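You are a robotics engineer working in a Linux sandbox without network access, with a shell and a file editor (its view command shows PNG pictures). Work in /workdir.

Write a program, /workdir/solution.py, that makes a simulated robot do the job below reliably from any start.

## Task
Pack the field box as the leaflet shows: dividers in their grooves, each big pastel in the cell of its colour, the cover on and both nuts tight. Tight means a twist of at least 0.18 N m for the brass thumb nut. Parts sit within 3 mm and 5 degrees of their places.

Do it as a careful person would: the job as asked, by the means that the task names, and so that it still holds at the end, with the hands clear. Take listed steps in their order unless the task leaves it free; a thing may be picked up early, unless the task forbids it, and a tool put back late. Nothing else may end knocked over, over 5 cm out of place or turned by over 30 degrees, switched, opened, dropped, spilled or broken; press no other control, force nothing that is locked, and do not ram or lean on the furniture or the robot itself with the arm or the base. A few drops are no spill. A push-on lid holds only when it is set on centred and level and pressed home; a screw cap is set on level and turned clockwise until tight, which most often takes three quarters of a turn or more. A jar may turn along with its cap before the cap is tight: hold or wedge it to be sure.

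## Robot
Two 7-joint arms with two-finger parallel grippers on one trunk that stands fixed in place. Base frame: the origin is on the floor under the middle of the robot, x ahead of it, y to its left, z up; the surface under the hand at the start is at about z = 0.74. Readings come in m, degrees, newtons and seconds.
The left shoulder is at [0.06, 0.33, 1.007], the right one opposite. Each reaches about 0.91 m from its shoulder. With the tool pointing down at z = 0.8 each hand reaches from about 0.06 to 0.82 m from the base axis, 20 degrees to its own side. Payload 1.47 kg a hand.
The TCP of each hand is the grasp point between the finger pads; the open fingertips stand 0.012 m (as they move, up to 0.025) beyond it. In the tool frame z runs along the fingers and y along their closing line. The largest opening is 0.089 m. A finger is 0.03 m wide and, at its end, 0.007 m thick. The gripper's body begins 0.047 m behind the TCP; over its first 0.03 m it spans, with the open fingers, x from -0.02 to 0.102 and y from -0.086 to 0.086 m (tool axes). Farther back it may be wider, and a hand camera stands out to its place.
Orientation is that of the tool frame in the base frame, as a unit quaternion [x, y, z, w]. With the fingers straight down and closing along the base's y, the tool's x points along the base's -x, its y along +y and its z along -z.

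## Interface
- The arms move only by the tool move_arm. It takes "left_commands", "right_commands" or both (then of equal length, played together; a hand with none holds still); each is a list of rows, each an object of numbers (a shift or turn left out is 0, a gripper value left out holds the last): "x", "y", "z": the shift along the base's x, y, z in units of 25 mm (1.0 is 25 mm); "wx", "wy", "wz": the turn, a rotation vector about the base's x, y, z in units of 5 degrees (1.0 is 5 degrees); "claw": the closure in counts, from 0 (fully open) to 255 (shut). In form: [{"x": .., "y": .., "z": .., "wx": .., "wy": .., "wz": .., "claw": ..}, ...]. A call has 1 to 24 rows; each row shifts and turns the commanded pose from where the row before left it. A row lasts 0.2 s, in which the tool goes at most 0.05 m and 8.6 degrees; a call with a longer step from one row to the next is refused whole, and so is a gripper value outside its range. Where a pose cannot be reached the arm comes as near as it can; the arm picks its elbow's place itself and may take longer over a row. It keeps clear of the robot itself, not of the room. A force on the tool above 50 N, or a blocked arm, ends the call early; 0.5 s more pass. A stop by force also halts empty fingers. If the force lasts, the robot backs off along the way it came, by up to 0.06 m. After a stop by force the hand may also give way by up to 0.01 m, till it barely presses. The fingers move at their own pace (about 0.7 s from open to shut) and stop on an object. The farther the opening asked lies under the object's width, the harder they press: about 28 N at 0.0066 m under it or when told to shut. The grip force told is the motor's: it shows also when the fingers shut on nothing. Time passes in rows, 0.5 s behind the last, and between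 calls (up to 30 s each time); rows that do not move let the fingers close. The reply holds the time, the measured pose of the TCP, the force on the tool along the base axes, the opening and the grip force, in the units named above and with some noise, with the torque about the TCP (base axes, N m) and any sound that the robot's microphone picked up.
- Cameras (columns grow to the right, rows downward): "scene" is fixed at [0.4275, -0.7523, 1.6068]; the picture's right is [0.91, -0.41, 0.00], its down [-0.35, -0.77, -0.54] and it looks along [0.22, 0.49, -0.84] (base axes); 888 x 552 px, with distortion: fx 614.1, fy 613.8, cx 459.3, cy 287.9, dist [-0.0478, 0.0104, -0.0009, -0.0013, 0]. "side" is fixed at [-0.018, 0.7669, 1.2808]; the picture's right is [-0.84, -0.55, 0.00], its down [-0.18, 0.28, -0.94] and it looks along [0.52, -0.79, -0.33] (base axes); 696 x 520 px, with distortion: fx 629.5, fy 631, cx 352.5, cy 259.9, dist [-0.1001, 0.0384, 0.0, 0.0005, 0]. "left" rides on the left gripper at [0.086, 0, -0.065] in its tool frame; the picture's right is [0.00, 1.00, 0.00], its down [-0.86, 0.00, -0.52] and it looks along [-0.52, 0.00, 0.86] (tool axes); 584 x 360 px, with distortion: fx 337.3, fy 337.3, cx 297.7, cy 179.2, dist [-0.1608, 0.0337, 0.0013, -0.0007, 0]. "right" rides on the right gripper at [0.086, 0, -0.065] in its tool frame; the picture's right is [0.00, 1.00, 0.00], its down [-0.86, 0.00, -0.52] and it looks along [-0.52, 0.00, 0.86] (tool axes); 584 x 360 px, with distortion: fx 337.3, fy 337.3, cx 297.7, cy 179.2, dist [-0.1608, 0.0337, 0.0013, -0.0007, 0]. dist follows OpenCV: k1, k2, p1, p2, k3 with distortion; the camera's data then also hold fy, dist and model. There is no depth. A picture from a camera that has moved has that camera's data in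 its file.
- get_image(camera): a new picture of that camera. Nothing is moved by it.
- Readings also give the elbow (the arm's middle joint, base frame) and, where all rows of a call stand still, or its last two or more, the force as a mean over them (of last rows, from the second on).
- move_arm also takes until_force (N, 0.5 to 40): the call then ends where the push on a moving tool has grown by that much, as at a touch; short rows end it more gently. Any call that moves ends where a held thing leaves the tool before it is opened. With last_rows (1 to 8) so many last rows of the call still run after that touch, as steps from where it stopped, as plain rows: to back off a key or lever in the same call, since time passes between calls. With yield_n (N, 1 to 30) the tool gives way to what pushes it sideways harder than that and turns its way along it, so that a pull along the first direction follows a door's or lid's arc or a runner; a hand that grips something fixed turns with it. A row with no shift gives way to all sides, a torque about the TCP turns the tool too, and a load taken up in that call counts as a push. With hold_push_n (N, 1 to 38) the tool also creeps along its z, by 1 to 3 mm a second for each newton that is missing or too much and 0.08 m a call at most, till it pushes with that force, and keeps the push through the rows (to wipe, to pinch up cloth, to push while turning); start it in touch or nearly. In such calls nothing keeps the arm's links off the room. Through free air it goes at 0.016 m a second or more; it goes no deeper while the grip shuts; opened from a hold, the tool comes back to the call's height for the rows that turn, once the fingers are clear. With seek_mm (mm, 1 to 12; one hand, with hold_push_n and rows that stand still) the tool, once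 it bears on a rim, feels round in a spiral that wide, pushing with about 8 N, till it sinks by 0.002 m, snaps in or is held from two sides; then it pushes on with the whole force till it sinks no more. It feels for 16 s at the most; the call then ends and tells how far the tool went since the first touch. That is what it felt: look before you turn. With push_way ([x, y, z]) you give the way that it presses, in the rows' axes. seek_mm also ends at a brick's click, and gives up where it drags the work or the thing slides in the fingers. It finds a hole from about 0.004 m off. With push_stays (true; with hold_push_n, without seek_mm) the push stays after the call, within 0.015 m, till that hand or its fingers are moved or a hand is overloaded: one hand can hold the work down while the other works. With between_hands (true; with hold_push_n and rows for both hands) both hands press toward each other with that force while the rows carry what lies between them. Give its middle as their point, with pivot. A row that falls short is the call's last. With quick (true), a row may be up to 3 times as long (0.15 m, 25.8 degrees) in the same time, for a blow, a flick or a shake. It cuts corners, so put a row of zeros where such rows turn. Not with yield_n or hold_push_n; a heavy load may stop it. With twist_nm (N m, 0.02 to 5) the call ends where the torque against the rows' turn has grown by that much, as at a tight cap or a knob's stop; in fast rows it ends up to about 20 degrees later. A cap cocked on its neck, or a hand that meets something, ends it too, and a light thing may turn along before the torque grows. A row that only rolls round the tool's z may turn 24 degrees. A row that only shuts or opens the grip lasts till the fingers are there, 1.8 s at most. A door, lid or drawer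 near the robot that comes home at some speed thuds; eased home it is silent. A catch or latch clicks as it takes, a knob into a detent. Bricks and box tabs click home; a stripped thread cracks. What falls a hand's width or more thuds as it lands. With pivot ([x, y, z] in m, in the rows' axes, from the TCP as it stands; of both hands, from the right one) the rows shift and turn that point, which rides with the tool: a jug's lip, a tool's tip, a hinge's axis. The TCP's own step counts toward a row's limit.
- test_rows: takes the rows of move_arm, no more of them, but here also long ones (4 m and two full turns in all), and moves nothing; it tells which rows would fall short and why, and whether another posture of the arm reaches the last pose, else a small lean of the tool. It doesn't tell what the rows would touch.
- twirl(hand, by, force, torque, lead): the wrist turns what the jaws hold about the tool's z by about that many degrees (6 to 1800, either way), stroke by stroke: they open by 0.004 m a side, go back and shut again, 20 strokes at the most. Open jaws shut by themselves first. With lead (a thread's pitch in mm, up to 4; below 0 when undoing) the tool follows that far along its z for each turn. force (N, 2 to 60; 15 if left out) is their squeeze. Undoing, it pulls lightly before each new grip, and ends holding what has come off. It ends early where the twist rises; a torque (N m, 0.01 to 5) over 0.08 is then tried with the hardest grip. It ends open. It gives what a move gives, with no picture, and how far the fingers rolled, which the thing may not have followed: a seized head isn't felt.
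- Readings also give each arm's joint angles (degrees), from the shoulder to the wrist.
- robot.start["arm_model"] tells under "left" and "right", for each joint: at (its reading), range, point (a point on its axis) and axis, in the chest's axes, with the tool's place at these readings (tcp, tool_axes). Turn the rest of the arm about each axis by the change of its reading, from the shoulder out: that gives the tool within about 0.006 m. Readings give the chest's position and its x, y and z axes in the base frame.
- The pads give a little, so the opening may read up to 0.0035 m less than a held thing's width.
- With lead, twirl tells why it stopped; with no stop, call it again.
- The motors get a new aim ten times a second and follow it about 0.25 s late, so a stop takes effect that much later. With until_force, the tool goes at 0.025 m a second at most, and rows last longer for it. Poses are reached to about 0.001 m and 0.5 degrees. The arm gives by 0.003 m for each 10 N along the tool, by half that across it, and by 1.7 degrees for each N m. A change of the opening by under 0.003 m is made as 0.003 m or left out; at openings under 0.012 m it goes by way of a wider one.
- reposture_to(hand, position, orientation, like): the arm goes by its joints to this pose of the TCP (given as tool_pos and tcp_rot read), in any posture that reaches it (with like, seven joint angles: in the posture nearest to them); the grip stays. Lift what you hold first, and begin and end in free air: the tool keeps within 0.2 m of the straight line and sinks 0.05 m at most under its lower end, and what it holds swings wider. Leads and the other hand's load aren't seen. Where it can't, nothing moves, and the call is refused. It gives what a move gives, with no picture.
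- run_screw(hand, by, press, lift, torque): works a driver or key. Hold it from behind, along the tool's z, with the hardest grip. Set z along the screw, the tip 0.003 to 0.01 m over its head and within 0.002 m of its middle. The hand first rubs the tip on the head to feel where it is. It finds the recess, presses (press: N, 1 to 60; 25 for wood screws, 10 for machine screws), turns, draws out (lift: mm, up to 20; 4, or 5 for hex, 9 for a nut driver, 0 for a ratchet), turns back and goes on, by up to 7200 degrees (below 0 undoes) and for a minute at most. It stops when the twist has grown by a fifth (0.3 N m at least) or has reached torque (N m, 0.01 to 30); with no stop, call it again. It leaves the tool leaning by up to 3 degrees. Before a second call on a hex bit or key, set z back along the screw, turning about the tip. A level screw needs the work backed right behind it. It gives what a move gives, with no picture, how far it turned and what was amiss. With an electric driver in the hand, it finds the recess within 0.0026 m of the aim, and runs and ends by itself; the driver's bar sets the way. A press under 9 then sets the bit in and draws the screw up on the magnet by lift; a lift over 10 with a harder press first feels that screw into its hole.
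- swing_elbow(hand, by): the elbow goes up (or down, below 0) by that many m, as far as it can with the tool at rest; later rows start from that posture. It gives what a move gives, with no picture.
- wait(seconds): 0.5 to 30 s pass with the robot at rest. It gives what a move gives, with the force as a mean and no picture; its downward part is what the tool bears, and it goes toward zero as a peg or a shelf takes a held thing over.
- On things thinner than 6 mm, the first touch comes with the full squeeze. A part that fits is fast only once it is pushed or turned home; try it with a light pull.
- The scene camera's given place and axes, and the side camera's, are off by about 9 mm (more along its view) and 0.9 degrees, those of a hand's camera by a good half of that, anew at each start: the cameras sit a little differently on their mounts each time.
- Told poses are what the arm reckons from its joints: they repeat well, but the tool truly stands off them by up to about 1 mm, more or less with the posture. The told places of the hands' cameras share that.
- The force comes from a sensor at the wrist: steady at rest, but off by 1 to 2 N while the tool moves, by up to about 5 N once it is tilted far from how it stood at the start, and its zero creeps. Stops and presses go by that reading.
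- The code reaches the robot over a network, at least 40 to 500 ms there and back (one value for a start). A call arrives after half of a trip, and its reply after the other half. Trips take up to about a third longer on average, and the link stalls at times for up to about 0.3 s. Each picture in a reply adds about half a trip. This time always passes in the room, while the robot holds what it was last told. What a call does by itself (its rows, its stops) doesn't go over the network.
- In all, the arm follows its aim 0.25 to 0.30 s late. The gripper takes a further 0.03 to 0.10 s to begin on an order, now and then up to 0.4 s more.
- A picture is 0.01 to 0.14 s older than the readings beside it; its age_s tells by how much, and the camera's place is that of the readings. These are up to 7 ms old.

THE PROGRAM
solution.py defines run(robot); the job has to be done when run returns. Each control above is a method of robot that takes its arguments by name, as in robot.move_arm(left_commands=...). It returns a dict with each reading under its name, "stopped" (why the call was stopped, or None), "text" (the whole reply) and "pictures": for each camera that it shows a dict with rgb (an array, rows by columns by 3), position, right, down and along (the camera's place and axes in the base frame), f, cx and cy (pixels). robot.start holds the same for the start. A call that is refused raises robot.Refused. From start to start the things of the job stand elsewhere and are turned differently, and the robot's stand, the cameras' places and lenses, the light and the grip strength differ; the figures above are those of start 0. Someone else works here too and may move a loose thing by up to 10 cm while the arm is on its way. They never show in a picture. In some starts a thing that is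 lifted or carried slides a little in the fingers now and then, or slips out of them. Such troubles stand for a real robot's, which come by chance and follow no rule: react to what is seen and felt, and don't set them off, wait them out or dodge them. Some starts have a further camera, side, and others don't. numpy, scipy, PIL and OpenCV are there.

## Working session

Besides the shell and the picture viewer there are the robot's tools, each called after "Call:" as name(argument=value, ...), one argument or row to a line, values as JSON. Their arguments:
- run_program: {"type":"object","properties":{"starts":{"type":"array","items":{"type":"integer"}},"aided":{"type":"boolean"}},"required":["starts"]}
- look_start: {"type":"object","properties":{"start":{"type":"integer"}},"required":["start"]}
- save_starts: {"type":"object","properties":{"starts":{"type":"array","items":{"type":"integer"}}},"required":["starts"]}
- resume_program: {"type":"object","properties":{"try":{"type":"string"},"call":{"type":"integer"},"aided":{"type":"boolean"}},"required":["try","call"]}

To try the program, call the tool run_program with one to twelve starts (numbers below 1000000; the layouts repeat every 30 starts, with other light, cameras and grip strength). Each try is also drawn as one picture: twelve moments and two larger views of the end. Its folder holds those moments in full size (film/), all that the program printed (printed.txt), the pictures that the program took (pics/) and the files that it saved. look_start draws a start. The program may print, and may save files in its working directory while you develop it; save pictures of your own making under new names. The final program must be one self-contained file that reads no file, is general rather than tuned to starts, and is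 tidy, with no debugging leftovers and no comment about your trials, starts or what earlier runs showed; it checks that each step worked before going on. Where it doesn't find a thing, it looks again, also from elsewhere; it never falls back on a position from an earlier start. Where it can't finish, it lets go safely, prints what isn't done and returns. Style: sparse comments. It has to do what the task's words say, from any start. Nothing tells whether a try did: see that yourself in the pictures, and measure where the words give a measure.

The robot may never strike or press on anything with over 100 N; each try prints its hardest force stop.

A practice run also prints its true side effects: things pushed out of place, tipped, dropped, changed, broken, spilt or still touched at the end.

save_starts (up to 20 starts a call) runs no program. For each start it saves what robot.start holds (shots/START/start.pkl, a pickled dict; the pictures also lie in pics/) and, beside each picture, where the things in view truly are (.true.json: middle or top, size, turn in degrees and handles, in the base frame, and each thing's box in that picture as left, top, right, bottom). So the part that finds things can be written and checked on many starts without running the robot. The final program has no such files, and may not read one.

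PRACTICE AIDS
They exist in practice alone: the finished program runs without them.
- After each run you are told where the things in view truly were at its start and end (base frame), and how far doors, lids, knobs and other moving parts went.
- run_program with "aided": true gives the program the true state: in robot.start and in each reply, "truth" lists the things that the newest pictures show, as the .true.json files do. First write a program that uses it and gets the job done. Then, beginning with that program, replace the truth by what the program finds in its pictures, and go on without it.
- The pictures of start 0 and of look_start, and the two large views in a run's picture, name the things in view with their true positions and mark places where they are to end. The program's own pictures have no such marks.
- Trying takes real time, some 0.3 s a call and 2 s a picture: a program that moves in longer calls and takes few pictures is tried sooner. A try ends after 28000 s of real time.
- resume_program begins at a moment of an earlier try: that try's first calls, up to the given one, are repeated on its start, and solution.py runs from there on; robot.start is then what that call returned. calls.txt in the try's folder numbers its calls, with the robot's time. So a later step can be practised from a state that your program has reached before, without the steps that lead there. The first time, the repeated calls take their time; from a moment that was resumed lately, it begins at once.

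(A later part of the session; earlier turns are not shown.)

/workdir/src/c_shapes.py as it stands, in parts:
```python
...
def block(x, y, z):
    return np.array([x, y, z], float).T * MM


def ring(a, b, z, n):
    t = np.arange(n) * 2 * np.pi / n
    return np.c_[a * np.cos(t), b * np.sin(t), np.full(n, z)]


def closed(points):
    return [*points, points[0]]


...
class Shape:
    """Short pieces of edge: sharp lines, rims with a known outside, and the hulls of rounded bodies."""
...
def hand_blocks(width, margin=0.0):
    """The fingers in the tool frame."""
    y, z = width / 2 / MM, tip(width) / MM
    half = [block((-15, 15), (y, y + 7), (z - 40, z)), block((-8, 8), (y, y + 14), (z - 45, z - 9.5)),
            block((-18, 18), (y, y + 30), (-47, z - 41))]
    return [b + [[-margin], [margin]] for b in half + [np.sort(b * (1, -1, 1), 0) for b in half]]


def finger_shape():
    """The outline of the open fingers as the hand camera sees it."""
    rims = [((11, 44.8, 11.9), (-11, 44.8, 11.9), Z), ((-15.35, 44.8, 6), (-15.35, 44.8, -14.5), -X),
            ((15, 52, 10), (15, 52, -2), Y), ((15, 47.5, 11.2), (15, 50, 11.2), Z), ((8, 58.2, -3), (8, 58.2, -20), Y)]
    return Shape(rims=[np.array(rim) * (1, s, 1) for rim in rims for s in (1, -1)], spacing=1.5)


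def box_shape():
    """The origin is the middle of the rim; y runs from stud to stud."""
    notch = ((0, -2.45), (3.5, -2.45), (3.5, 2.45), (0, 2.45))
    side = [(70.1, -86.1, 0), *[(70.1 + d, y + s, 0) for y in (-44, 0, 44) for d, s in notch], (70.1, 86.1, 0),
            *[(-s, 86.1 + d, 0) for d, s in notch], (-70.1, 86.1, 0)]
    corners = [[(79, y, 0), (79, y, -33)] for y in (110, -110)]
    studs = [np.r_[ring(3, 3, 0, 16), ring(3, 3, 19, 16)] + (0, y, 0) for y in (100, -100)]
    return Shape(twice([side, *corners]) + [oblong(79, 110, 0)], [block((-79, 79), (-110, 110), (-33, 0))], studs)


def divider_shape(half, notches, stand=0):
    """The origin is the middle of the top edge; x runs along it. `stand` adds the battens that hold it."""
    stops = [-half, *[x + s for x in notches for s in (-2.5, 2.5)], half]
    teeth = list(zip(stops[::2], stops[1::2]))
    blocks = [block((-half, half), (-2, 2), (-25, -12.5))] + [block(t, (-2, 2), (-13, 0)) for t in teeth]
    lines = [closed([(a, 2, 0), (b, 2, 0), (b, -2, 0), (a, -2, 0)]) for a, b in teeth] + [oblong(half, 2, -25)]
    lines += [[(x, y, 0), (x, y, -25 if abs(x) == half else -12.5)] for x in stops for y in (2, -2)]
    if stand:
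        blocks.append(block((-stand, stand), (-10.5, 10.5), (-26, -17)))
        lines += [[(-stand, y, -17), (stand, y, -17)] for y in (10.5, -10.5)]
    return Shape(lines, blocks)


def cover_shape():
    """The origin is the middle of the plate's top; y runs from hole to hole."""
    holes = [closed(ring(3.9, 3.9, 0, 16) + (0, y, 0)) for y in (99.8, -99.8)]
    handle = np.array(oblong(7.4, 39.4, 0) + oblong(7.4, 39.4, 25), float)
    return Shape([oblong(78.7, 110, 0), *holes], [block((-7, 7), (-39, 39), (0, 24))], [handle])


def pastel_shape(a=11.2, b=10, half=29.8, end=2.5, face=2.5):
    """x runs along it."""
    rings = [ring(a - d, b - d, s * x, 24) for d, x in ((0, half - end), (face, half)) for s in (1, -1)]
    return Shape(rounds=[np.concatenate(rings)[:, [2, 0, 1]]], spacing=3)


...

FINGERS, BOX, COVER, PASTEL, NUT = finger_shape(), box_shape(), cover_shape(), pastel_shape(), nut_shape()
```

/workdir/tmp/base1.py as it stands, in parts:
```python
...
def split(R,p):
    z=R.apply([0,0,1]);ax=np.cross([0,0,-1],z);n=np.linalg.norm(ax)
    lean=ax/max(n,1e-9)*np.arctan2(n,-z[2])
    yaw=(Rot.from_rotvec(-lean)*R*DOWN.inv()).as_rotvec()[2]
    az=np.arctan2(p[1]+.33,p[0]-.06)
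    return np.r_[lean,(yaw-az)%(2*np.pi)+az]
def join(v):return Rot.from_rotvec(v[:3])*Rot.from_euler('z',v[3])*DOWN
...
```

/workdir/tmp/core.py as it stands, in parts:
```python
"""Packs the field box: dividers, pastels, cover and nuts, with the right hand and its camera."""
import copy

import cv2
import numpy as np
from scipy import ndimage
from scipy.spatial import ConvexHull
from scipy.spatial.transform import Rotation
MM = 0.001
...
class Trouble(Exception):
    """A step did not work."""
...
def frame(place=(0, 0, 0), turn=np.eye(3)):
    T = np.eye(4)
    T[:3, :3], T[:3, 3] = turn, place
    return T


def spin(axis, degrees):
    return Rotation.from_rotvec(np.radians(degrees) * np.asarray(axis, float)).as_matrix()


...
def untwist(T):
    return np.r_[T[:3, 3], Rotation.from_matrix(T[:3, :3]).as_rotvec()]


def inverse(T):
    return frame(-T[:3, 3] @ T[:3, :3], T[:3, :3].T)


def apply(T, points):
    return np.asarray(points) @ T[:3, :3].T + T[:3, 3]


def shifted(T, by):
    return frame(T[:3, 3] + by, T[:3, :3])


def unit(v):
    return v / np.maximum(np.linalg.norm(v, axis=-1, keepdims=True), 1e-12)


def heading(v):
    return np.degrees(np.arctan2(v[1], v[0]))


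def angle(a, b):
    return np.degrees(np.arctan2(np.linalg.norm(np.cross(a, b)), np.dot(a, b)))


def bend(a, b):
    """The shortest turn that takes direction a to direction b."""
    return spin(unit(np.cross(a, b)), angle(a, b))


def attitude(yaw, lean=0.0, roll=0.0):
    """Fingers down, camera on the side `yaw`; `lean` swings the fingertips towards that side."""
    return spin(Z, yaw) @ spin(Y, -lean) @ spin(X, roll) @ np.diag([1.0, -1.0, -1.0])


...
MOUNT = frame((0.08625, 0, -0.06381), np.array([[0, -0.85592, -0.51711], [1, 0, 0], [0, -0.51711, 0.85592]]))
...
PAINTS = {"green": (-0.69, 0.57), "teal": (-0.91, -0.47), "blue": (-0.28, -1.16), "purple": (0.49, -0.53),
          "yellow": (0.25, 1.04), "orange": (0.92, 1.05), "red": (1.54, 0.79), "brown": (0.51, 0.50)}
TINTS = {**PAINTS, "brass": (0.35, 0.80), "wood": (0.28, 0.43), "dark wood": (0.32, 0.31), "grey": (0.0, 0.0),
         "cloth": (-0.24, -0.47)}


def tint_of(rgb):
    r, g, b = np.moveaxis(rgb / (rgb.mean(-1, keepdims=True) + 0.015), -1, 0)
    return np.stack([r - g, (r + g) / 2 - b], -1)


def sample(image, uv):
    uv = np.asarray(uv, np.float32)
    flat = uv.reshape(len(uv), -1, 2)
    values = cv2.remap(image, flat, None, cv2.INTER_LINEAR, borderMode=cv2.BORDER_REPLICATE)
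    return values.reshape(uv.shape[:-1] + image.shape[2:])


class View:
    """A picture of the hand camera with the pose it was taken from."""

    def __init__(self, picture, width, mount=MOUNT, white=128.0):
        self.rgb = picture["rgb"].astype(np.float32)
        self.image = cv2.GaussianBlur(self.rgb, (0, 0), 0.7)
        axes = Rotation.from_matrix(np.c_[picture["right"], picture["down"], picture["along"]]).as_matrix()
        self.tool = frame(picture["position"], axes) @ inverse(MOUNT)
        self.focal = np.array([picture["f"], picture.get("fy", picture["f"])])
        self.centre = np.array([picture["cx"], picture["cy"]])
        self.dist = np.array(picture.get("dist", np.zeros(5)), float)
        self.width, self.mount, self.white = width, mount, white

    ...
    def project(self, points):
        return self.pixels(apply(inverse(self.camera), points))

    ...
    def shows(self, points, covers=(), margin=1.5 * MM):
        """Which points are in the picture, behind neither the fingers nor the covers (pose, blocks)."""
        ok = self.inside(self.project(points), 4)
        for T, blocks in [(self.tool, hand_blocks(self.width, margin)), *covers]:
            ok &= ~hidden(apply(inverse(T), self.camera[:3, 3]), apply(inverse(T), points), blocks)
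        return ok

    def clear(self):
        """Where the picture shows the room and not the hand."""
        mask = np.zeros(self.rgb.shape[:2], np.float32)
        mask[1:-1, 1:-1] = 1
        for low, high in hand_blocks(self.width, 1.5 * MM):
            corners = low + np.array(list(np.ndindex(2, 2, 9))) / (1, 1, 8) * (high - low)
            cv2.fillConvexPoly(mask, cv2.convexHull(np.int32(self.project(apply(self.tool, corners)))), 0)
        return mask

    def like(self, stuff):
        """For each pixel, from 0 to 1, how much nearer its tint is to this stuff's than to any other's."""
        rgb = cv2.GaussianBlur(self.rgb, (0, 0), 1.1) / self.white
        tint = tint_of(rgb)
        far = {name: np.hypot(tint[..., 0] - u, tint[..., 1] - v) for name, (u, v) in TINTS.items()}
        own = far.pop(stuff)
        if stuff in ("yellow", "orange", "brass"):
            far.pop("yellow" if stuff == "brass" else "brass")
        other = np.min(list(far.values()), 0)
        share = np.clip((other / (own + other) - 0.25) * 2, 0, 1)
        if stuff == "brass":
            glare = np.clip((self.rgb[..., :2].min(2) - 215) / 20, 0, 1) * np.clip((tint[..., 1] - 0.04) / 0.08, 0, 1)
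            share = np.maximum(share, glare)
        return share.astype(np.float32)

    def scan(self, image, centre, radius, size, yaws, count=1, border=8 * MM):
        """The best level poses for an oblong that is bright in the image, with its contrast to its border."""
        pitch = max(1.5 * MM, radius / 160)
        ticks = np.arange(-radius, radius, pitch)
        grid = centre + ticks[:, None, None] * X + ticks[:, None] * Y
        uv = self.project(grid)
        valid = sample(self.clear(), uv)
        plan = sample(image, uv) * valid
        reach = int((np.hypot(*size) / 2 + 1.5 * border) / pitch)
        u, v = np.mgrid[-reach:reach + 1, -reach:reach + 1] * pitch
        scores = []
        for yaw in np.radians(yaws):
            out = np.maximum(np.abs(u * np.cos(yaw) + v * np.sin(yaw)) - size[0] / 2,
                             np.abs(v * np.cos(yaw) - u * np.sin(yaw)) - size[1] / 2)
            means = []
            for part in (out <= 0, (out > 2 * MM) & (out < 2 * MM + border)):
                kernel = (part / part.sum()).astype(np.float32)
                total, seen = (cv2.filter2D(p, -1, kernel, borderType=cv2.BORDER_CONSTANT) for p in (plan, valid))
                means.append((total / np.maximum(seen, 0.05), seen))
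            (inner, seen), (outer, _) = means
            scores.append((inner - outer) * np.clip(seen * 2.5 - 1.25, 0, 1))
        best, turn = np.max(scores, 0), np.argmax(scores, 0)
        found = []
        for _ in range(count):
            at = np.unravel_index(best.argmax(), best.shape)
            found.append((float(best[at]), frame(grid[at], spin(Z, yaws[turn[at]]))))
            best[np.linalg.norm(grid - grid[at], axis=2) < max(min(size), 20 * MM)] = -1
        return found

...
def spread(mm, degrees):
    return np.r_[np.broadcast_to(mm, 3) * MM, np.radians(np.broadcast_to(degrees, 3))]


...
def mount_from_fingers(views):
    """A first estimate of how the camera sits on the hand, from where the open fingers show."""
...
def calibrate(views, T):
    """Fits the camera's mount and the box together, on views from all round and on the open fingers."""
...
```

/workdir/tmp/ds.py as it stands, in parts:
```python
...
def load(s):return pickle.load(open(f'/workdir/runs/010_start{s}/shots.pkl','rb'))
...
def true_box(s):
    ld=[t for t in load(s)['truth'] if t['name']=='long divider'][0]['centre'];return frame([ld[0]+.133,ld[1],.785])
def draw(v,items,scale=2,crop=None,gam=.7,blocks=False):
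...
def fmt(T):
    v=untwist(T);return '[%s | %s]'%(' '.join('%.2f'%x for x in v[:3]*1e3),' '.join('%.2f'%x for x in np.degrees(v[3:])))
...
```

```bash
cd /workdir; cut -c1-200 runs/007_start0/log.txt | tail -45; tail -50 runs/007_start0/solution.py
```

```text
[7.0, 4.9, 2.3, 108.8, -0.2, 66.6, 9.3]
grip [ 598.2 -199.5  786.7] e [-0.4  0.5 -0.6] [ 0.1 -0.2 -0.4] F [0.5, -0.3, -0.2] [0.05, 0.08, -0.01] w 0.0041 25.8  []
at 1 1.5 0 [ 732.2 -198.6  823.9] e [ 0.6 -0.2 -0.2] [ 0.1 -0.2  0.2] F [-0.1, 0.4, 0.0] [-0.05, -0.01, 0.01] w 0.0041 25.9  []
    in [ 731.5 -198.5  820.6] e [-0.1 -0.1  5.5] [ 0.1 -0.2  0.2] F [-0.1, 0.0, -0.1] [-0.01, 0.0, -0.02] w 0.0041 25.8 6 (right hand): the force on the tool changed by as much as was asked; the  ["st
26.3
    seek [ 730.8 -198.8  794.7] e [ -0.7  -0.3 -25.9] [ 0.2  0.  -0.2] F [0.3, 0.2, 1.0] [-0.05, -0.03, -0.01] w 0.0041 25.8 2 (right hand): it sank and bears again, or is held from two sides; the com
        31.4 stopped in row 2 (right hand): it sank and bears again, or is held from two sides; the commanded pose is now the measured one
at -1.2 -1 0 [ 728.6 -200.8  823.5] e [-1.  -0.  -0.5] [ 0.2 -0.2  0. ] F [0.3, 0.1, -0.5] [-0.02, 0.05, 0.0] w 0.0041 25.8  []
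    in [ 729.  -200.8  820.3] e [-0.6 -0.   5.3] [ 0.1 -0.2  0. ] F [-0.5, 0.2, 0.2] [-0.07, -0.07, 0.0] w 0.0041 26.1 6 (right hand): the force on the tool changed by as much as was asked; the  ["sto
41.8
    seek [ 730.1 -199.2  807.5] e [  1.1   1.6 -12.8] [-4.3 -0.4 -0.2] F [0.8, 0.0, 1.3] [0.03, 0.01, 0.0] w 0.0041 25.6 2 (right hand): it sank and bears again, or is held from two sides; the com ['t
        46.8 stopped in row 2 (right hand): it sank and bears again, or is held from two sides; the commanded pose is now the measured one
at 0 2 0 [ 731.  -197.9  824.6] e [0.3 0.  0.6] [-0.2  0.  -0.2] F [-0.7, 0.3, -0.1] [-0.04, -0.1, 0.0] w 0.0041 26.1  []
    in [ 731.2 -197.9  814.5] e [ 0.5  0.  -0.5] [-0.2  0.1 -0.2] F [-0.3, 0.0, 0.5] [0.0, -0.05, 0.0] w 0.0041 26.3  []
at 0.5 0 0.5 [ 731.4 -200.   824.7] e [-0.1 -0.2  0.7] [ 0.2 -0.1 -0.1] F [-0.2, 0.2, -0.2] [-0.03, -0.02, -0.01] w 0.0041 25.8  []
    in [ 731.8 -199.7  814.6] e [ 0.3  0.1 -0.4] [ 0.2 -0.1 -0.1] F [0.2, -0.3, 0.0] [0.05, 0.03, 0.0] w 0.0041 25.8  []
at 0 1 -0.8 [ 731.2 -198.8  824.7] e [0.  0.1 0.8] [-0.2  0.1  0.3] F [-0.7, -0.4, 0.5] [0.02, 0.07, 0.09] w 0.0041 25.6  []
    in [ 731.3 -199.   814.6] e [ 0.1 -0.1 -0.3] [-0.1  0.1  0.3] F [-0.8, 0.0, 0.7] [0.02, 0.05, 0.09] w 0.0041 25.6  []
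at 0 0 0 [ 730.8 -200.   824. ] e [ 0.2  0.2 -0.8] [ 0.3 -0.2 -0.2] F [0.4, -0.1, -0.2] [0.02, 0.05, 0.01] w 0.0041 25.9  []
    in [ 731.1 -200.2  814.7] e [ 0.5 -0.  -1.1] [ 0.2 -0.1 -0.2] F [-0.5, -0.5, 0.2] [0.08, -0.08, 0.0] w 0.0041 26.6  []
    home [ 731.1 -200.2  812.9] e [ 0.5 -0.  23.1] [-0.  -0.2 -0.2] F [0.0, -0.3, 0.6] [-0.02, -0.06, 0.03] w 0.0041 25.4 6 (right hand): the force on the tool changed by as much as was asked; the  ["
open [ 731.  -200.1  812.8] e [-0.1  0.1 -0.1] [0. 0. 0.] F [-0.4, -0.4, 0.4] [0.08, -0.05, 0.0] w 0.0139 0.0  []
grip [612.7  40.5 787.9] e [-0.7  0.5  0.3] [0.3 0.3 0.4] F [0.4, -0.3, 0.3] [0.05, -0.04, -0.04] w 0.0041 26.0  []
at [ 750.6 -155.9  826.7] e [0.1 0.1 1.2] [ 0.3 -0.  -0.2] F [-0.1, -0.2, -0.2] [0.04, -0.02, 0.0] w 0.0041 26.2  []
    in [ 750.9 -155.   819.4] e [0.4 1.  2.9] [ 0.3  0.1 -0.1] F [0.3, 0.6, -0.3] [0.03, 0.05, 0.04] w 0.0041 26.0 11 (right hand): the force on the tool changed by as much as was asked; the ["stopped
    seek [ 750.5 -156.7  804.3] e [ -0.4  -1.7 -15.1] [ 0.1  1.  -0.2] F [0.7, 0.5, 0.9] [-0.03, 0.02, 0.12] w 0.0041 25.9 2 (right hand): it sank and bears again, or is held from two sides; the com [
        126.1 stopped in row 2 (right hand): it sank and bears again, or is held from two sides; the commanded pose is now the measured one
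    home [ 750.4 -156.7  804.2] e [-0.1  0.  10.7] [-0.1 -0.1  0. ] F [0.9, 0.5, 0.8] [-0.05, 0.02, 0.14] w 0.0041 26.0 5 (right hand): the force on the tool changed by as much as was asked; the  ["st
    seek [ 750.3 -154.   800.7] e [-0.1  2.7 -3.5] [-1.5  0.2  0.1] F [1.2, -7.6, 6.6] [-0.17, 0.09, 0.2] w 0.0041 25.7  ['the right tool went since the first touch: [-0.0002, 0.0025, -0.0035]']
        145.2 None
open [ 750.3 -154.2  799.9] e [ 0.  -0.2 -0.8] [ 0.7  0.2 -0. ] F [-0.2, 0.1, 0.3] [-0.01, -0.03, 0.0] w 0.0139 0.1  []
go [ 746.9 -147.6  844.2] e [-3.4  6.4 -6.5] [ 0.7  0.2 -0. ] F [-0.2, -0.2, 0.0] [0.04, -0.02, -0.01] w 0.0139 0.2  []
go [ 746.7 -147.6  853.8] e [-3.6  6.4 -6.2] [ 0.7  0.2 -0. ] F [0.1, -0.3, 0.3] [0.06, 0.0, -0.01] w 0.0139 0.1  []
grip [555.1  40.1 786.6] e [0.2 0.3 0.6] [-0.1  0.1  0.2] F [0.0, 0.3, 0.3] [-0.04, -0.01, 0.0] w 0.0041 26.2  []
at [ 750.2 -200.1  824. ] e [0.3 0.1 0.1] [ 0.2 -0.1  0. ] F [0.3, -0.1, 0.3] [0.01, 0.04, 0.0] w 0.0041 25.7  []
    in [ 750.5 -199.3  819.2] e [0.6 0.9 4.3] [ 0.3 -0.1 -0.1] F [-0.6, 0.1, 0.8] [0.1, -0.07, -0.03] w 0.0041 25.9 10 (right hand): the force on the tool changed by as much as was asked; the ["stoppe
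    seek [ 751.3 -199.3  794.6] e [  0.8   0.  -24.6] [-0.3  0.1  0.3] F [-0.3, -0.2, 1.0] [0.02, -0.02, 0.0] w 0.0041 26.0 2 (right hand): it sank and bears again, or is held from two sides; the com 
        181.7 stopped in row 2 (right hand): it sank and bears again, or is held from two sides; the commanded pose is now the measured one
    home [ 751.3 -199.2  794.6] e [0.  0.1 2.4] [0. 0. 0.] F [-0.6, -0.2, 0.8] [0.0, -0.05, -0.01] w 0.0041 25.9 3 (right hand): the force on the tool changed by as much as was asked; the  ["stopped i
open [ 751.3 -199.2  794.6] e [0. 0. 0.] [0. 0. 0.] F [0.1, -0.4, 0.4] [0.07, 0.01, 0.0] w 0.0139 0.1  []
grip [ 568.6 -480.1  787.3] e [ 0.2 -0.1  0.4] [-0.1  0.4  0.1] F [-0.7, 0.2, 0.5] [-0.05, -0.03, 0.0] w 0.0041 25.7  []
at [ 751.2 -243.9  826.4] e [0.1 0.1 1.5] [-0.1  0.   0.1] F [0.0, -0.3, 0.0] [0.05, 0.01, 0.0] w 0.0041 25.7  []
    in [ 751.1 -243.6  815.7] e [ 0.   0.4 -0.2] [-0.1  0.   0.1] F [-0.2, -0.4, 0.3] [0.06, -0.03, 0.0] w 0.0041 25.9  []
    home [ 750.9 -243.6  795.4] e [-0.2  0.4  2.5] [-0.1  0.   0. ] F [-0.1, 0.2, 0.5] [0.01, 0.04, -0.03] w 0.0041 25.5 24 (right hand): the force on the tool changed by as much as was asked; the ["s
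open [ 751.  -243.5  795.3] e [ 0.1  0.1 -0.1] [0. 0. 0.] F [0.0, 0.2, 0.0] [-0.03, 0.0, -0.01] w 0.0139 0.1  []
            s.last=s.r.move_arm(right_commands=rows[i:i+24],**kw)
            if s.last['stopped']:break
        if tag or s.last['stopped'] or np.linalg.norm(s.pose()[0]-p)>.002:s.show(tag or 'go')
        if s.last['stopped']:s.sync()
    def dz(s,d,**kw):s.go(s.p+[0,0,d],**kw)
    def grip(s,w,tag=None):
        s.last=s.r.move_arm(right_commands=[{'claw':claw(w)}])
        if tag:s.show(tag)
    def exact(s,p,R=None):
        s.go(p,R)
        for i in range(5):
            e=np.array(p)-s.pose()[0]
            if np.abs(e[:2]).max()<.00021:break
            s.go(s.p+e*.8)
    def shot(s,c='right'):
        r=s.r.get_image(camera=c);r['read']={k:v for k,v in s.last.items() if k not in('pictures','text')};s.shots.append(r);s.save();return r
    def save(s):
        pickle.dump(s.shots,open('shots.pkl','wb'))
    def begin(s):
        l=np.array(s.last['left_tool_pos']);d=(np.array([.35,.4,1.])-l)/.025/12
        s.last=s.r.move_arm(left_commands=[dict(zip('xyz',map(float,d)))]*12)
        s.last=s.r.reposture_to(hand='right',position=[.55,-.25,.98],orientation=list(ori(180).as_quat()),like=[9,10,0,100,0,60,9]);s.sync();s.show('home');LOG(s.last['right_joint angles'])
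def seek(a,f=6,mm=3):
    a.last=a.r.move_arm(right_commands=[{}]*2,hold_push_n=f,seek_mm=mm);a.show('    seek');LOG('       ',a.last['time_s'],a.last['stopped']);a.sync()
def run(robot):
    a=A(robot);a.begin()
    a.go([.598,-.2,.83],ori(90),w=.02)
    zg=.776-.014+.025
    a.sync();a.exact([.598,-.2,zg]);a.grip(0,'grip');zg=a.pose()[0][2]
    a.dz(.02,step=.005);a.dz(.04);a.shot()
    zr=zg+.0336
    a.go([.731,-.2,zr+.02])
    for dx,dy,yaw in [(1,1.5,0),(-1.2,-1,0),(0,2,0),(.5,0,.5),(0,1,-.8),(0,0,0)]:
        a.sync();a.exact([.731+dx/1e3,-.2+dy/1e3,zr+.004],ori(90+yaw));a.show('at %s %s %s'%(dx,dy,yaw))
        a.dz(-.009,step=.0008,until_force=2.,tag='    in')
        if a.last['stopped']:LOG(a.last['time_s']);seek(a)
        a.shot()
        if dx==dy==0:break
        a.go([a.p[0],a.p[1],zr+.004],step=.004)
    a.dz(-.026,step=.001,until_force=5.,tag='    home');a.grip(.014,'open');a.dz(.05);a.shot()
    for (x,y),yy in zip([(.613,.06),(.555,.06),(.568,-.46)],(-.156,-.2,-.244)):
        a.go([a.p[0],a.p[1],.86]);a.sync();a.go([x,y-.02,.86],ori(90),w=.02);a.sync();a.exact([x,y-.02,.80]);a.exact([x,y-.02,.787]);a.grip(0,'grip');pg=a.pose()[0];zr=pg[2]+.0336
        a.dz(.02,step=.005);a.dz(.06)
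        a.go([.731+y-pg[1],yy,zr+.03],ori(180));a.sync();a.exact([.731+y-pg[1],yy,zr+.004],ori(180));a.shot();a.show('at')
        a.dz(-.009,step=.0008,until_force=2.,tag='    in')
        if a.last['stopped']:seek(a)
        a.go([a.p[0],a.p[1],zr-.028],step=.001,until_force=4.,tag='    home')
        if a.p[2]>zr-.022:seek(a)
        a.grip(.014,'open');a.dz(.05);a.shot()
    a.go([.72,-.2,.90],ori(180),w=.04);a.shot()
```

```bash
cd /workdir; python3 - <<'E'
s=open('src/a_geo.py').read()
s=s.replace("import copy\n","import copy\nimport functools\nimport itertools\nfrom collections import namedtuple\n").replace("from scipy import ndimage\n","from scipy.optimize import linear_sum_assignment\n")
s=s.replace('''def unit(v):''','''def turned(T, yaw):
    return T @ frame(turn=spin(Z, yaw))


def apart(A, B):
    return np.linalg.norm(A[:3, 3] - B[:3, 3])


def unit(v):''')
s=s.replace('''def angle(a, b):''','''def wrapped(degrees, period=360):
    return (degrees + period / 2) % period - period / 2


def angle(a, b):''')
open('src/a_geo.py','w').write(s)

s=open('src/c_shapes.py').read()
i=s.index('def pastel_shape');j=s.index('FINGERS, BOX')
s=s[:i]+'''def pastel_shape():
    """x runs along it."""
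    rings = [ring(11.2 - d, 10 - d, s * x, 24) for d, x in ((0, 27.3), (2.5, 29.8)) for s in (1, -1)]
    return Shape(rounds=[np.concatenate(rings)[:, [2, 0, 1]]], spacing=3)


def nut_shape():
    """The origin is its middle; z points from the boss to the top face."""
    drums = ((12.8, (-3.5, 7.5)), (7.9, (-7.5, -3.5)))
    lines = [closed(ring(r, r, z, n)) for r, z, n in ((3.1, 7.5, 12), (3.1, -7.5, 12), (12.8, 7.5, 24), (7.9, -7.5, 16))]
    blocks = [block((-x * r, x * r), (-y * r, y * r), z) for r, z in drums
              for x, y in ((0.92, 0.38), (0.7, 0.7), (0.38, 0.92))]
    return Shape(lines, blocks, [np.r_[ring(r, r, z[0], 24), ring(r, r, z[1], 24)] for r, z in drums], spacing=3)


def stud_shape():
    """The part that stands out of the cover."""
    return Shape(rounds=[np.r_[ring(3, 3, 4, 16), ring(3, 3, 19, 16)]], spacing=2)


FINGERS, BOX, STUD = finger_shape(), box_shape(), stud_shape()
'''
s=s.replace('''def ring(a, b, z, n):''','''def slab(x, y, z):
    return block((-x, x), (-y, y), z)


def grid_on(bounds, counts):
    return bounds[0] + np.array(list(np.ndindex(*counts))) / (np.array(counts) - 1) * (bounds[1] - bounds[0])


def ring(a, b, z, n):''')
s=s.replace("[block((-79, 79), (-110, 110), (-33, 0))]","[slab(79, 110, (-33, 0))]").replace("[block((-half, half), (-2, 2), (-25, -12.5))]","[slab(half, 2, (-25, -12.5))]").replace("block((-stand, stand), (-10.5, 10.5), (-26, -17))","slab(stand, 10.5, (-26, -17))").replace("[block((-7, 7), (-39, 39), (0, 24))]","[slab(7, 39, (0, 24))]")
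s=s.replace('''[block((-x * r, x * r), (-y * r, y * r), z) for r, z in drums
              for x, y in''','''[slab(x * r, y * r, z) for r, z in drums for x, y in''')
open('src/c_shapes.py','w').write(s)

s=open('src/d_view.py').read()
s=s.replace("mount=MOUNT, white=128.0):","mount=MOUNT, light=(128.0, 1.0)):").replace("self.width, self.mount, self.white = width, mount, white","self.width, self.mount, self.light = width, mount, light")
i=s.index('    def like(');j=s.index('    def scan(')
s=s[:i]+'''    def colours(self, points):
        return sample(self.image, self.project(points))[self.shows(points)]

    def like(self, *stuffs, ignore=()):
        """For each pixel, from 0 to 1, how much nearer its tint is to these stuffs' than to any other's."""
        white, gain = self.light
        tint = gain * tint_of(cv2.GaussianBlur(self.rgb, (0, 0), 1.1) / white)
        far = {name: np.hypot(tint[..., 0] - u, tint[..., 1] - v) for name, (u, v) in TINTS.items() if name not in ignore}
        own = np.min([far.pop(stuff) for stuff in stuffs], 0)
        other = np.min(list(far.values()), 0)
        return np.clip((other / (own + other) - 0.25) * 2, 0, 1).astype(np.float32)

'''+s[j:]
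s=s.replace('''        for low, high in hand_blocks(self.width, 1.5 * MM):
            corners = low + np.array(list(np.ndindex(2, 2, 9))) / (1, 1, 8) * (high - low)
            cv2.fillConvexPoly(mask, cv2.convexHull(np.int32(self.project(apply(self.tool, corners)))), 0)
''','''        for bounds in hand_blocks(self.width, 1.5 * MM):
            corners = self.project(apply(self.tool, grid_on(bounds, (2, 2, 9))))
            cv2.fillConvexPoly(mask, cv2.convexHull(np.int32(corners)), 0)
''')
s=s.replace('''"cloth": (-0.24, -0.47)}
''','''"cloth": (-0.24, -0.47)}
TABLE_TINT = 0.46
''')
open('src/d_view.py','w').write(s)
E
cat > src/b_arm.py <<'E'


# ---------------------------------------------------------------- the arm

SHOULDER = np.array([0.06, -0.33, 1.007])
WIDTHS = np.array([0, 5.6, 11.6, 22.8, 32.8, 46.7, 68, 88.7]) * MM
COUNTS = [255, 240, 220, 190, 160, 120, 60, 0]
TIPS = np.array([24.4, 25.2, 25.5, 25.2, 24.9, 23.4, 19.3, 12.4]) * MM
OPEN = WIDTHS[-1]


def tip(width):
    """How far the fingertips stand beyond the TCP."""
    return np.interp(width, WIDTHS, TIPS)


def azimuth(point):
    return heading(point - SHOULDER)


def swivel(T):
    """How far the hand is turned from facing away from the shoulder."""
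    return wrapped(heading(bend(T[:3, 2], -Z) @ T[:3, 0]) - azimuth(T[:3, 3]))


def lean_and_yaw(T):
    """Splits an attitude so that blending two of them keeps the last joint in its range."""
    return np.r_[Rotation.from_matrix(bend(-Z, T[:3, 2])).as_rotvec(degrees=True), swivel(T) + azimuth(T[:3, 3])]


def reachable(T):
    """Whether the arm gets there with its elbow up and its wrist bent well away from straight."""
    down = T[:3, 2]
    flange = T[:3, 3] - 0.247 * down - SHOULDER
    wrist = flange - 0.076 * unit(flange - flange @ down * down)
    span = np.linalg.norm(wrist)
    if not 0.17 < span < 0.638 or abs(swivel(T)) > 150:
        return False
    forearm = angle(wrist, -Z) - np.degrees(np.arccos((span ** 2 + 0.0346) / (0.702 * span))) - 12
    return np.degrees(np.arctan2(down @ unit(wrist * (1, 1, 0)), -down[2])) < forearm - 15


class Arm:
    def __init__(self, robot):
        self.robot = robot
        self.holding = None
        self.note(robot.start)

    def note(self, reply):
        self.reply = reply
        self.T = frame(reply["right_tool_pos"], Rotation.from_quat(reply["right_tcp_rot"]).as_matrix())
        self.width = reply["right_gripper_width"]
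        return reply.get("stopped")

    def run(self, rows, **options):
        for i in range(0, len(rows), 24):
            stopped = self.note(self.robot.move_arm(right_commands=rows[i:i + 24], **options))
            if self.holding and self.width < self.holding / 2:
                self.holding = None
                raise Trouble("it left the fingers")
            if stopped and not options:
                raise Trouble(stopped)
            if stopped:
                return True
        return False

    def move(self, T, width=None, step=30 * MM, **options):
        """Goes straight from the measured pose to T; tells whether a touch ended the move."""
        shift = T[:3, 3] - self.T[:3, 3]
        a, b = lean_and_yaw(self.T), lean_and_yaw(T)
        n = int(np.ceil(max(np.linalg.norm(shift) / step, np.linalg.norm(b - a) / 8, 1)))
        turns = [spin(v[:3], 1) @ attitude(v[3]) for v in np.linspace(a, b, n + 1)]
        rows = []
        for before, after in zip(turns, turns[1:]):
            turn = Rotation.from_matrix(after @ before.T).as_rotvec(degrees=True)
            rows.append(dict(zip(("x", "y", "z", "wx", "wy", "wz"), map(float, np.r_[shift / n / 0.025, turn / 5]))))
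        if width is not None:
            rows[0]["claw"] = float(np.interp(width, WIDTHS, COUNTS))
        return self.run(rows, **options)

    def feel(self, T, force=2.5, step=MM):
        return self.move(T, step=step, until_force=force)

    def rise(self, by, step=10 * MM):
        self.move(shifted(self.T, by * Z), step=step)

    def grip(self, width):
        self.holding = None
        self.run([{"claw": float(np.interp(width, WIDTHS, COUNTS))}])

    def park_left(self):
        away = (np.array([0.35, 0.4, 1.0]) - self.reply["left_tool_pos"]) / 0.025 / 16
        self.note(self.robot.move_arm(left_commands=[dict(zip("xyz", map(float, away)))] * 16))

    def contorted(self):
        joints = self.reply["right_joint angles"]
        return abs(joints[2]) > 50 or abs(joints[4]) > 90 or joints[5] < 5

    def unfold(self):
        """Brings the arm into its elbow-up posture, high over the table."""
        self.note(self.robot.reposture_to(hand="right", position=[0.58, -0.25, 0.98], orientation=[1, 0, 0, 0],
                                          like=[9, 12, 0, 100, 0, 65, 9]))
E
cat > src/e_site.py <<'E'


# ---------------------------------------------------------------- the work place

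TABLE, BOARD, FLOOR = -44 * MM, -33 * MM, -25 * MM
CELLS = [np.array([x, y, 0]) * MM for x in (36, -36) for y in (66, 22, -22, -66)]
WALLS = [block(x, (-110, 110), (-33, 0)) for x in ((-79, -70), (70, 79))]
WALLS += [block((-79, 79), y, (-33, 0)) for y in ((-110, -86), (86, 110))]
PACKING_BOARD = block((-218, 102), (-380, 380), (-44, -33))
BATTENS, CRADLES = slab(88, 119, (-33, -24)), block((-85, 59), (-357, -154), (-33, -29.5))
STUDS = [block((-3, 3), (y - 3, y + 3), (0, 19)) for y in (100, -100)]


def within(T, bounds, point, margin=0.0):
    xy = apply(inverse(T), point)[:2]
    return (xy > bounds[0, :2] - margin).all() and (xy < bounds[1, :2] + margin).all()


@functools.lru_cache(None)
def hand_points(width):
    body = [block((-20, 38), (-86, 86), (-150, -47)), block((38, 104), (-25, 25), (-90, -47))]
    counts = [(7, 2, 2), (4, 4, 2), (7, 6, 2)] * 2 + [(4, 9, 2), (5, 3, 2)]
    return np.concatenate([grid_on(bounds, n) for bounds, n in zip(hand_blocks(width) + body, counts)])


class Relief:
    """How high things stand on the table, from blocks given with their poses."""

    def __init__(self, box, solids):
        self.box, self.boxes = box, []
        for T, bounds in solids:
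            flat = spin(Z, heading(T[:3, 1]))
            corners = apply(T, grid_on(bounds, (2, 2, 2))) @ flat
            self.boxes.append((flat, corners.min(0), corners.max(0)))

    def heights(self, points, margin=0.0):
        beyond = apply(inverse(self.box), points)[:, 0] - PACKING_BOARD[1, 0] - 5 * MM
        leaflet = 1.9 * np.maximum(beyond, 0)
        heights = self.box[2, 3] + TABLE + leaflet
        for flat, low, high in self.boxes:
            xy = points @ flat[:, :2]
            over = ((xy > low[:2] - margin) & (xy < high[:2] + margin)).all(1)
            heights[over] = np.maximum(heights[over], high[2])
        return heights

    def room(self, T, *widths):
        """How far the hand could sink from this pose before it meets something."""
        points = apply(T, np.concatenate([hand_points(width) for width in widths]))
        return np.min(points[:, 2] - self.heights(points, 1.5 * MM))


def outlook(point, distance, yaw, lean, aside=0.0):
    """A reachable pose from which the hand camera sees the point."""
    across = unit(np.cross(point - SHOULDER, Z))
    for extra in sorted(range(-20, 45, 4), key=abs):
        turn = spin(across, extra) @ attitude(yaw, lean)
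        T = frame(point - turn @ (MOUNT[:3, 3] + distance * MOUNT[:3, 2] + aside * Y), turn)
        if reachable(T):
            return T
    raise Trouble("it is out of reach")
E
cat > src/f_parts.py <<'E'


# ---------------------------------------------------------------- the parts

# A way to hold a part: the tool's pose in its frame, and whether it can go to its place like that.
Hold = namedtuple("Hold", "cost tool width opening final")


def hold(cost, tips, turn, width, opening, final=True):
    return Hold(cost, frame(np.multiply(tips, MM) - turn[:, 2] * tip(width * MM), turn), width * MM, opening * MM, final)


def upright(T, axis=0):
    """The same pose with the turn about one of its axes undone: x for a rod, z for a disc."""
    if axis == 0:
        y = unit(np.cross(Z, T[:3, 0]))
        return frame(T[:3, 3], np.c_[T[:3, 0], y, np.cross(T[:3, 0], y)])
    return frame(T[:3, 3], spin(Z, heading(T[:3, 2])) @ spin(Y, angle(T[:3, 2], Z)))


class Part:
    """`target` is its place in the box's frame. From above it shows as an oblong of `size`, `rise` over the board."""
    yaws, flips, facing = np.arange(0, 180, 10), (0, 180), 0

    def __init__(self, name, target):
        self.name, self.target = name, target
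        self.pose, self.done = None, False

    def solids(self):
        return [(self.pose, bounds) for bounds in self.bulk]

    def grasps(self):
        return [(turned(self.pose, flip), way) for flip in self.flips for way in self.holds]

    def masks(self, views):
        return None

    def follow(self, views, T, prior, reaches=(8, 5, 3, 2.5, 2.5), **options):
        return fit(views, self.shape, T, prior, reaches, self.masks(views), **options)


class Divider(Part):
    rise, play, slack = 14 * MM, spread((3, 0.5, 1.5), (0.2, 2, 0.5)), spread((2, 1.5, 1.5), (4, 1, 2))
    yaws = np.arange(0, 180, 4)

    def __init__(self, name, target, half, notches, stand, shifts):
        super().__init__(name, target)
        self.shape, self.standing = divider_shape(half, notches), divider_shape(half, notches, stand)
        self.size, self.bulk = (2 * half * MM, 10 * MM), [slab(half, 2, (-25, 0))]
        self.stand, self.home = slab(stand, 10.5, (-25, -17)), None
        self.holds = [hold(i + lean / 10 + (opening < 20), (shift, 0, -14), attitude(0, lean), 4, opening)
                      for i, shift in enumerate(shifts) for lean in (0, 4, 8) for opening in (20, 13)]

    def solids(self):
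        return super().solids() + [(self.home, self.stand)] * (self.home is not None)

    def mask(self, view):
        return view.like("wood", "dark wood", "brown")

    def measure(self, views, T):
        guesses = [T @ frame((x * MM, 0, 11 * MM)) for x in (-8, 0, 8)]
        fits = [fit(views, self.standing, guess, spread((6, 6, 0.5), (0.01, 0.01, 3)), (12, 8, 5, 3, 2.5)) for guess in guesses]
        return max(fits, key=lambda f: f[1])


class Pastel(Part):
    shape, size, rise, bulk = pastel_shape(), (56 * MM, 20 * MM), 10 * MM, [slab(30, 11.2, (-10, 10))]
    play, slack = spread((4, 0.5, 1.5), (0.01, 6, 1)), spread((2.3, 2.3, 5), (999, 8, 4))

    def __init__(self, colour, target):
        super().__init__(colour + " pastel", target)
        self.colour, self.holds = colour, []
        for lean, roll, (depth, opening) in itertools.product(
                (0, 6, 12, 18, 26, -8, -16), (0, 8, -8, 16, -16, 24, -24), itertools.product((5, 3.5, 2), (34, 28))):
            cost = abs(lean) / 40 + abs(roll) / 10 + (5 - depth) * 0.4 + (opening < 34) * 0.7
            turn = spin(X, roll) @ attitude(0, lean)
            self.holds += [hold(cost + abs(shift) / 12 + 4 * bool(roll), shift * X + depth * turn[:, 2], turn, 22.5, opening, not roll)
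                           for shift in (0, 7, -7, 14, -14)]
            if abs(roll) < 10:
                turn = attitude(90, lean, roll)
                self.holds += [hold(cost + 8, shift * Y + depth * turn[:, 2], turn, 60, opening + 38, False) for shift in (0, 5, -5, 9, -9)]

    def mask(self, view):
        return view.like(self.colour, ignore=["brass"])

    def masks(self, views):
        return [self.mask(view) for view in views]

    def measure(self, views, T):
        T, _ = self.follow(views, T, spread(10, (0.01, 15, 10)), (20, 14, 9, 6))
        T, agreement = self.follow(views, upright(T), spread(5, (0.01, 15, 5)), (5, 4, 3))
        return upright(T), agreement

    def levelling(self, T):
        return bend(T[:3, 0], unit(T[:3, 0] * (1, 1, 0)))


class Cover(Part):
    shape, size, rise, facing = cover_shape(), (18 * MM, 80 * MM), 24 * MM, 0
    bulk, yaws = [slab(79, 110, (-4, 0)), slab(7.5, 40, (0, 25))], np.arange(0, 180, 6)
    play, slack = spread((3, 1, 1.5), (1, 3, 1)), spread((2.5, 2.5, 1.5), (0.8, 1.2, 2))
    holds = [hold(abs(lean - 22) / 10, (0, 0, 15) + 8 * attitude(0, lean)[:, 2], attitude(0, lean), 79, 89) for lean in range(10, 47, 6)]

    def mask(self, view):
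        bright = np.clip(view.image.mean(2) / np.mean(view.light[0]) * 4 - 1.8, 0, 1)
        return 1 - view.like("wood") * bright.astype(np.float32)

    def measure(self, views, T):
        guesses = [T @ frame((x * MM, y * MM, -20 * MM)) for x, y in ((0, 0), (6, 0), (-6, 0), (0, 6), (0, -6))]
        fits = [self.follow(views, guess, spread((10, 10, 1), (0.5, 0.5, 5)), (16, 10, 6, 4)) for guess in guesses]
        return self.follow(views, max(fits, key=lambda f: f[1])[0], spread(3, 2), (4, 3, 2.5))


class Nut(Part):
    shape, size, rise, bulk = nut_shape(), (20 * MM, 20 * MM), 6 * MM, [slab(12.8, 12.8, (-7.5, 7.5))]
    yaws, flips = [0], range(0, 360, 15)
    play, slack = spread((2, 0.5, 1.5), (1, 4, 0.01)), spread((2.5, 2.5, 1.5), (5, 5, 999))
    holds = [hold(abs(shift) / 3 + 4 * bool(shift) + (4.5 - depth) + (opening < 38), (shift, 0, -depth), attitude(0), 25, opening, not shift)
             for shift in (0, 4, -4, 8, -8) for depth in (4.5, 3, 1.5) for opening in (38, 31)]
    righting = [hold(max(lean - 55, -30 - lean, 0) / 5 + abs(lean) / 50 + abs(shift) / 4 + (6 - depth) / 2 + (opening < 38),
                     2 * Z + attitude(0, lean) @ (shift, 0, depth), attitude(0, lean), 25, opening, False)
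                for lean in range(-175, 180, 7) for shift in (0, 4, -4, 8, -8) for depth in (6, 3) for opening in (38, 31)]

    def grasps(self):
        if angle(self.pose[:3, 2], Z) < 1:
            return super().grasps()
        return [(turned(self.pose, flip), way) for flip in (0, 180) for way in self.righting]

    def mask(self, view):
        white = view.rgb / view.light[0]
        glare = np.clip((view.rgb[..., :2].min(2) - 215) / 20, 0, 1) * np.clip((tint_of(white)[..., 1] - 0.04) / 0.08, 0, 1)
        return np.maximum(view.like("brass", ignore=["yellow"]), glare).astype(np.float32)

    def measure(self, views, T):
        masks = [self.mask(view) for view in views]
        turns = [np.eye(3), spin(X, 180)] + [spin(Z, a) @ spin(Y, t) for t in (35, 85, 135) for a in range(0, 360, 45)]
        fits = []
        for turn in turns:
            rough, _ = fit(views, self.shape, frame(T[:3, 3], turn), spread(8, (25, 25, 0.01)), (16, 10, 6), masks)
            fits.append(self.follow(views, rough, spread(3, (15, 15, 0.01)), (4, 3, 2.5)))
        best = sorted(fits, key=lambda f: -f[1])[:4]
        T, agreement = max((self.follow(views, T, spread(3, (15, 15, 0.01)), (5, 3, 2.5)) for T, _ in best), key=lambda f: f[1])
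        if angle(T[:3, 2], Z) < 10:
            return self.follow(views, frame(T[:3, 3]), spread(2, 0.0001), (4, 3, 2.5))
        return upright(T, 2), agreement

    def levelling(self, T):
        return bend(T[:3, 2], Z)
E
cat > src/g_job.py <<'E'


# ---------------------------------------------------------------- the job

def spiral(count, pitch):
    """Offsets to try one after another, the smallest first."""
    steps = np.arange(count)
    return pitch * np.sqrt(steps)[:, None] * np.c_[np.cos(2.4 * steps), np.sin(2.4 * steps), 0 * steps]


class Job:
    def __init__(self, robot):
        self.robot, self.arm = robot, Arm(robot)
        self.mount, self.light, self.box = MOUNT, (128.0, 1.0), None
        self.load = None
        self.long = [Divider("long divider", frame(turn=spin(Z, 90)), 88.8, (-44, 0, 44), 60, (0, 12, -12))]
        self.shorts = [Divider("short divider", frame(y * MM * Y), 72.6, (), 50, (20, 27, -20)) for y in (44, 0, -44)]
        self.pastels = [Pastel(colour, None) for colour in PAINTS]
        self.cover = Cover("cover", frame(4 * MM * Z))
        self.nuts = [Nut("nut", frame((0, y * MM, 11.5 * MM))) for y in (-100, 100)]
        self.parts = [self.cover, *self.pastels, *self.long, *self.shorts, *self.nuts]

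    # ---- moving and looking

    @property
    def safe_height(self):
        return 0.95 if self.box is None else self.box[2, 3] + 66 * MM

    def go(self, T, width=None):
        """Travels to a pose over the top of everything."""
        if self.arm.T[2, 3] < self.safe_height - 3 * MM:
            self.arm.rise(self.safe_height - self.arm.T[2, 3], 15 * MM)
        over = shifted(T, max(self.safe_height - T[2, 3], 0) * Z)
        self.arm.move(over, width)
        if over[2, 3] > T[2, 3] + MM:
            self.arm.move(T, step=15 * MM)

    def view(self):
        picture = self.robot.get_image(camera="right")["pictures"]["right"]
        return View(picture, self.arm.width, self.mount, self.light)

    def look(self, point, distance, yaw, lean, aside=0.0):
        T = outlook(np.asarray(point, float), distance, yaw, lean, aside)
        self.go(shifted(T, max(self.safe_height - T[2, 3], 0) * Z), OPEN)
        return self.view()

    def overview(self, x, ys):
        return [self.look((x, y, 0.74), 0.42, 0, 31) for y in ys]

    def stereo(self, T):
        """Two views of a pose, one from each side of its x axis."""
        side = azimuth(T[:3, 3])
        yaw = side + wrapped(heading(T[:3, 1]) - 90 - side, 180)
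        return [self.look(T[:3, 3], 0.185, yaw, 12, aside) for aside in (-0.07, 0.07)]

    # ---- the box

    def find_box(self, views, centre, radius):
        found = []
        for view in views:
            level = view.image.mean(2)
            dark = np.clip(2.2 - 2.4 * level / np.percentile(level, 65), 0, 1).astype(np.float32)
            found += view.scan(dark, centre, radius, (0.16, 0.22), np.arange(-45, 46, 3), border=12 * MM)
        score, T = max(found, key=lambda f: f[0])
        if score < 0.3:
            raise Trouble("the box is not in sight")
        guesses = [T @ frame((x * MM, y * MM, 0)) for x in (-10, 0, 10) for y in (-24, -12, 0, 12, 24)]
        return max((fit(views, BOX, guess, spread((10, 10, 4), (0.01, 0.01, 4)), (12, 8, 5, 3)) for guess in guesses), key=lambda f: f[1])[0]

    def settle_in(self, x, ys):
        """Finds the box, calibrates the hand camera on it and reads the colours of its cells."""
        wide = self.overview(x, ys)
        self.mount = mount_from_fingers(wide)
        for view in wide:
            view.mount = self.mount
        self.box = self.find_box(wide, np.array([x, np.mean(ys), 0.784]), 0.5)
        close = [self.look(self.box[:3, 3], 0.23, 0, 28)]
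        self.box = self.find_box(wide + close, self.box[:3, 3], 0.2)
        close += [self.look(self.box[:3, 3], 0.2, yaw, lean) for yaw, lean in ((80, 15), (135, 10), (0, 5), (-90, 15), (-125, 15))]
        self.mount, self.box, agreement = calibrate(wide + close, self.box)
        if agreement < 0.78:
            raise Trouble("the box does not look as it should")

        def colours(views, bounds):
            points = apply(self.box, grid_on(bounds, (30, 30, 2)))
            return np.concatenate([view.colours(points) for view in views])

        white = np.median(colours(wide, block((-210, -95), (-370, 370), (-33, -33))), 0)
        table = np.median(tint_of(colours(wide, block((-300, -225), (-370, 370), (-44, -44))) / white), 0)
        self.light = white, np.clip(TABLE_TINT / np.linalg.norm(table), 0.7, 1.5)
        smudges = []
        for cell in CELLS:
            tints = self.light[1] * tint_of(colours(close[:1], slab(14, 7, (-25, -25)) + cell) / white)
            smudges.append(tints.mean(0))
        misfit = np.linalg.norm(np.array(list(PAINTS.values()))[:, None] - 1.3 * np.array(smudges), axis=2)
        for pastel, cell in zip(self.pastels, linear_sum_assignment(misfit ** 2)[1]):
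            pastel.target = frame(CELLS[cell] + (FLOOR + 10 * MM) * Z)
        self.pastels.sort(key=lambda pastel: tuple(-pastel.target[:2, 3]))
        for view in wide:
            view.light = self.light
        self.sight_all(wide)

    def refit_box(self, views, covers=()):
        box, agreement = fit(views, BOX, self.box, spread((3, 3, 0.5), (0.001, 0.001, 1)), (7, 4, 2.5, 2.5), covers=covers)
        if agreement < 0.4:
            raise Trouble("the box is not where it was")
        self.box = box

    def solids(self, skip=None):
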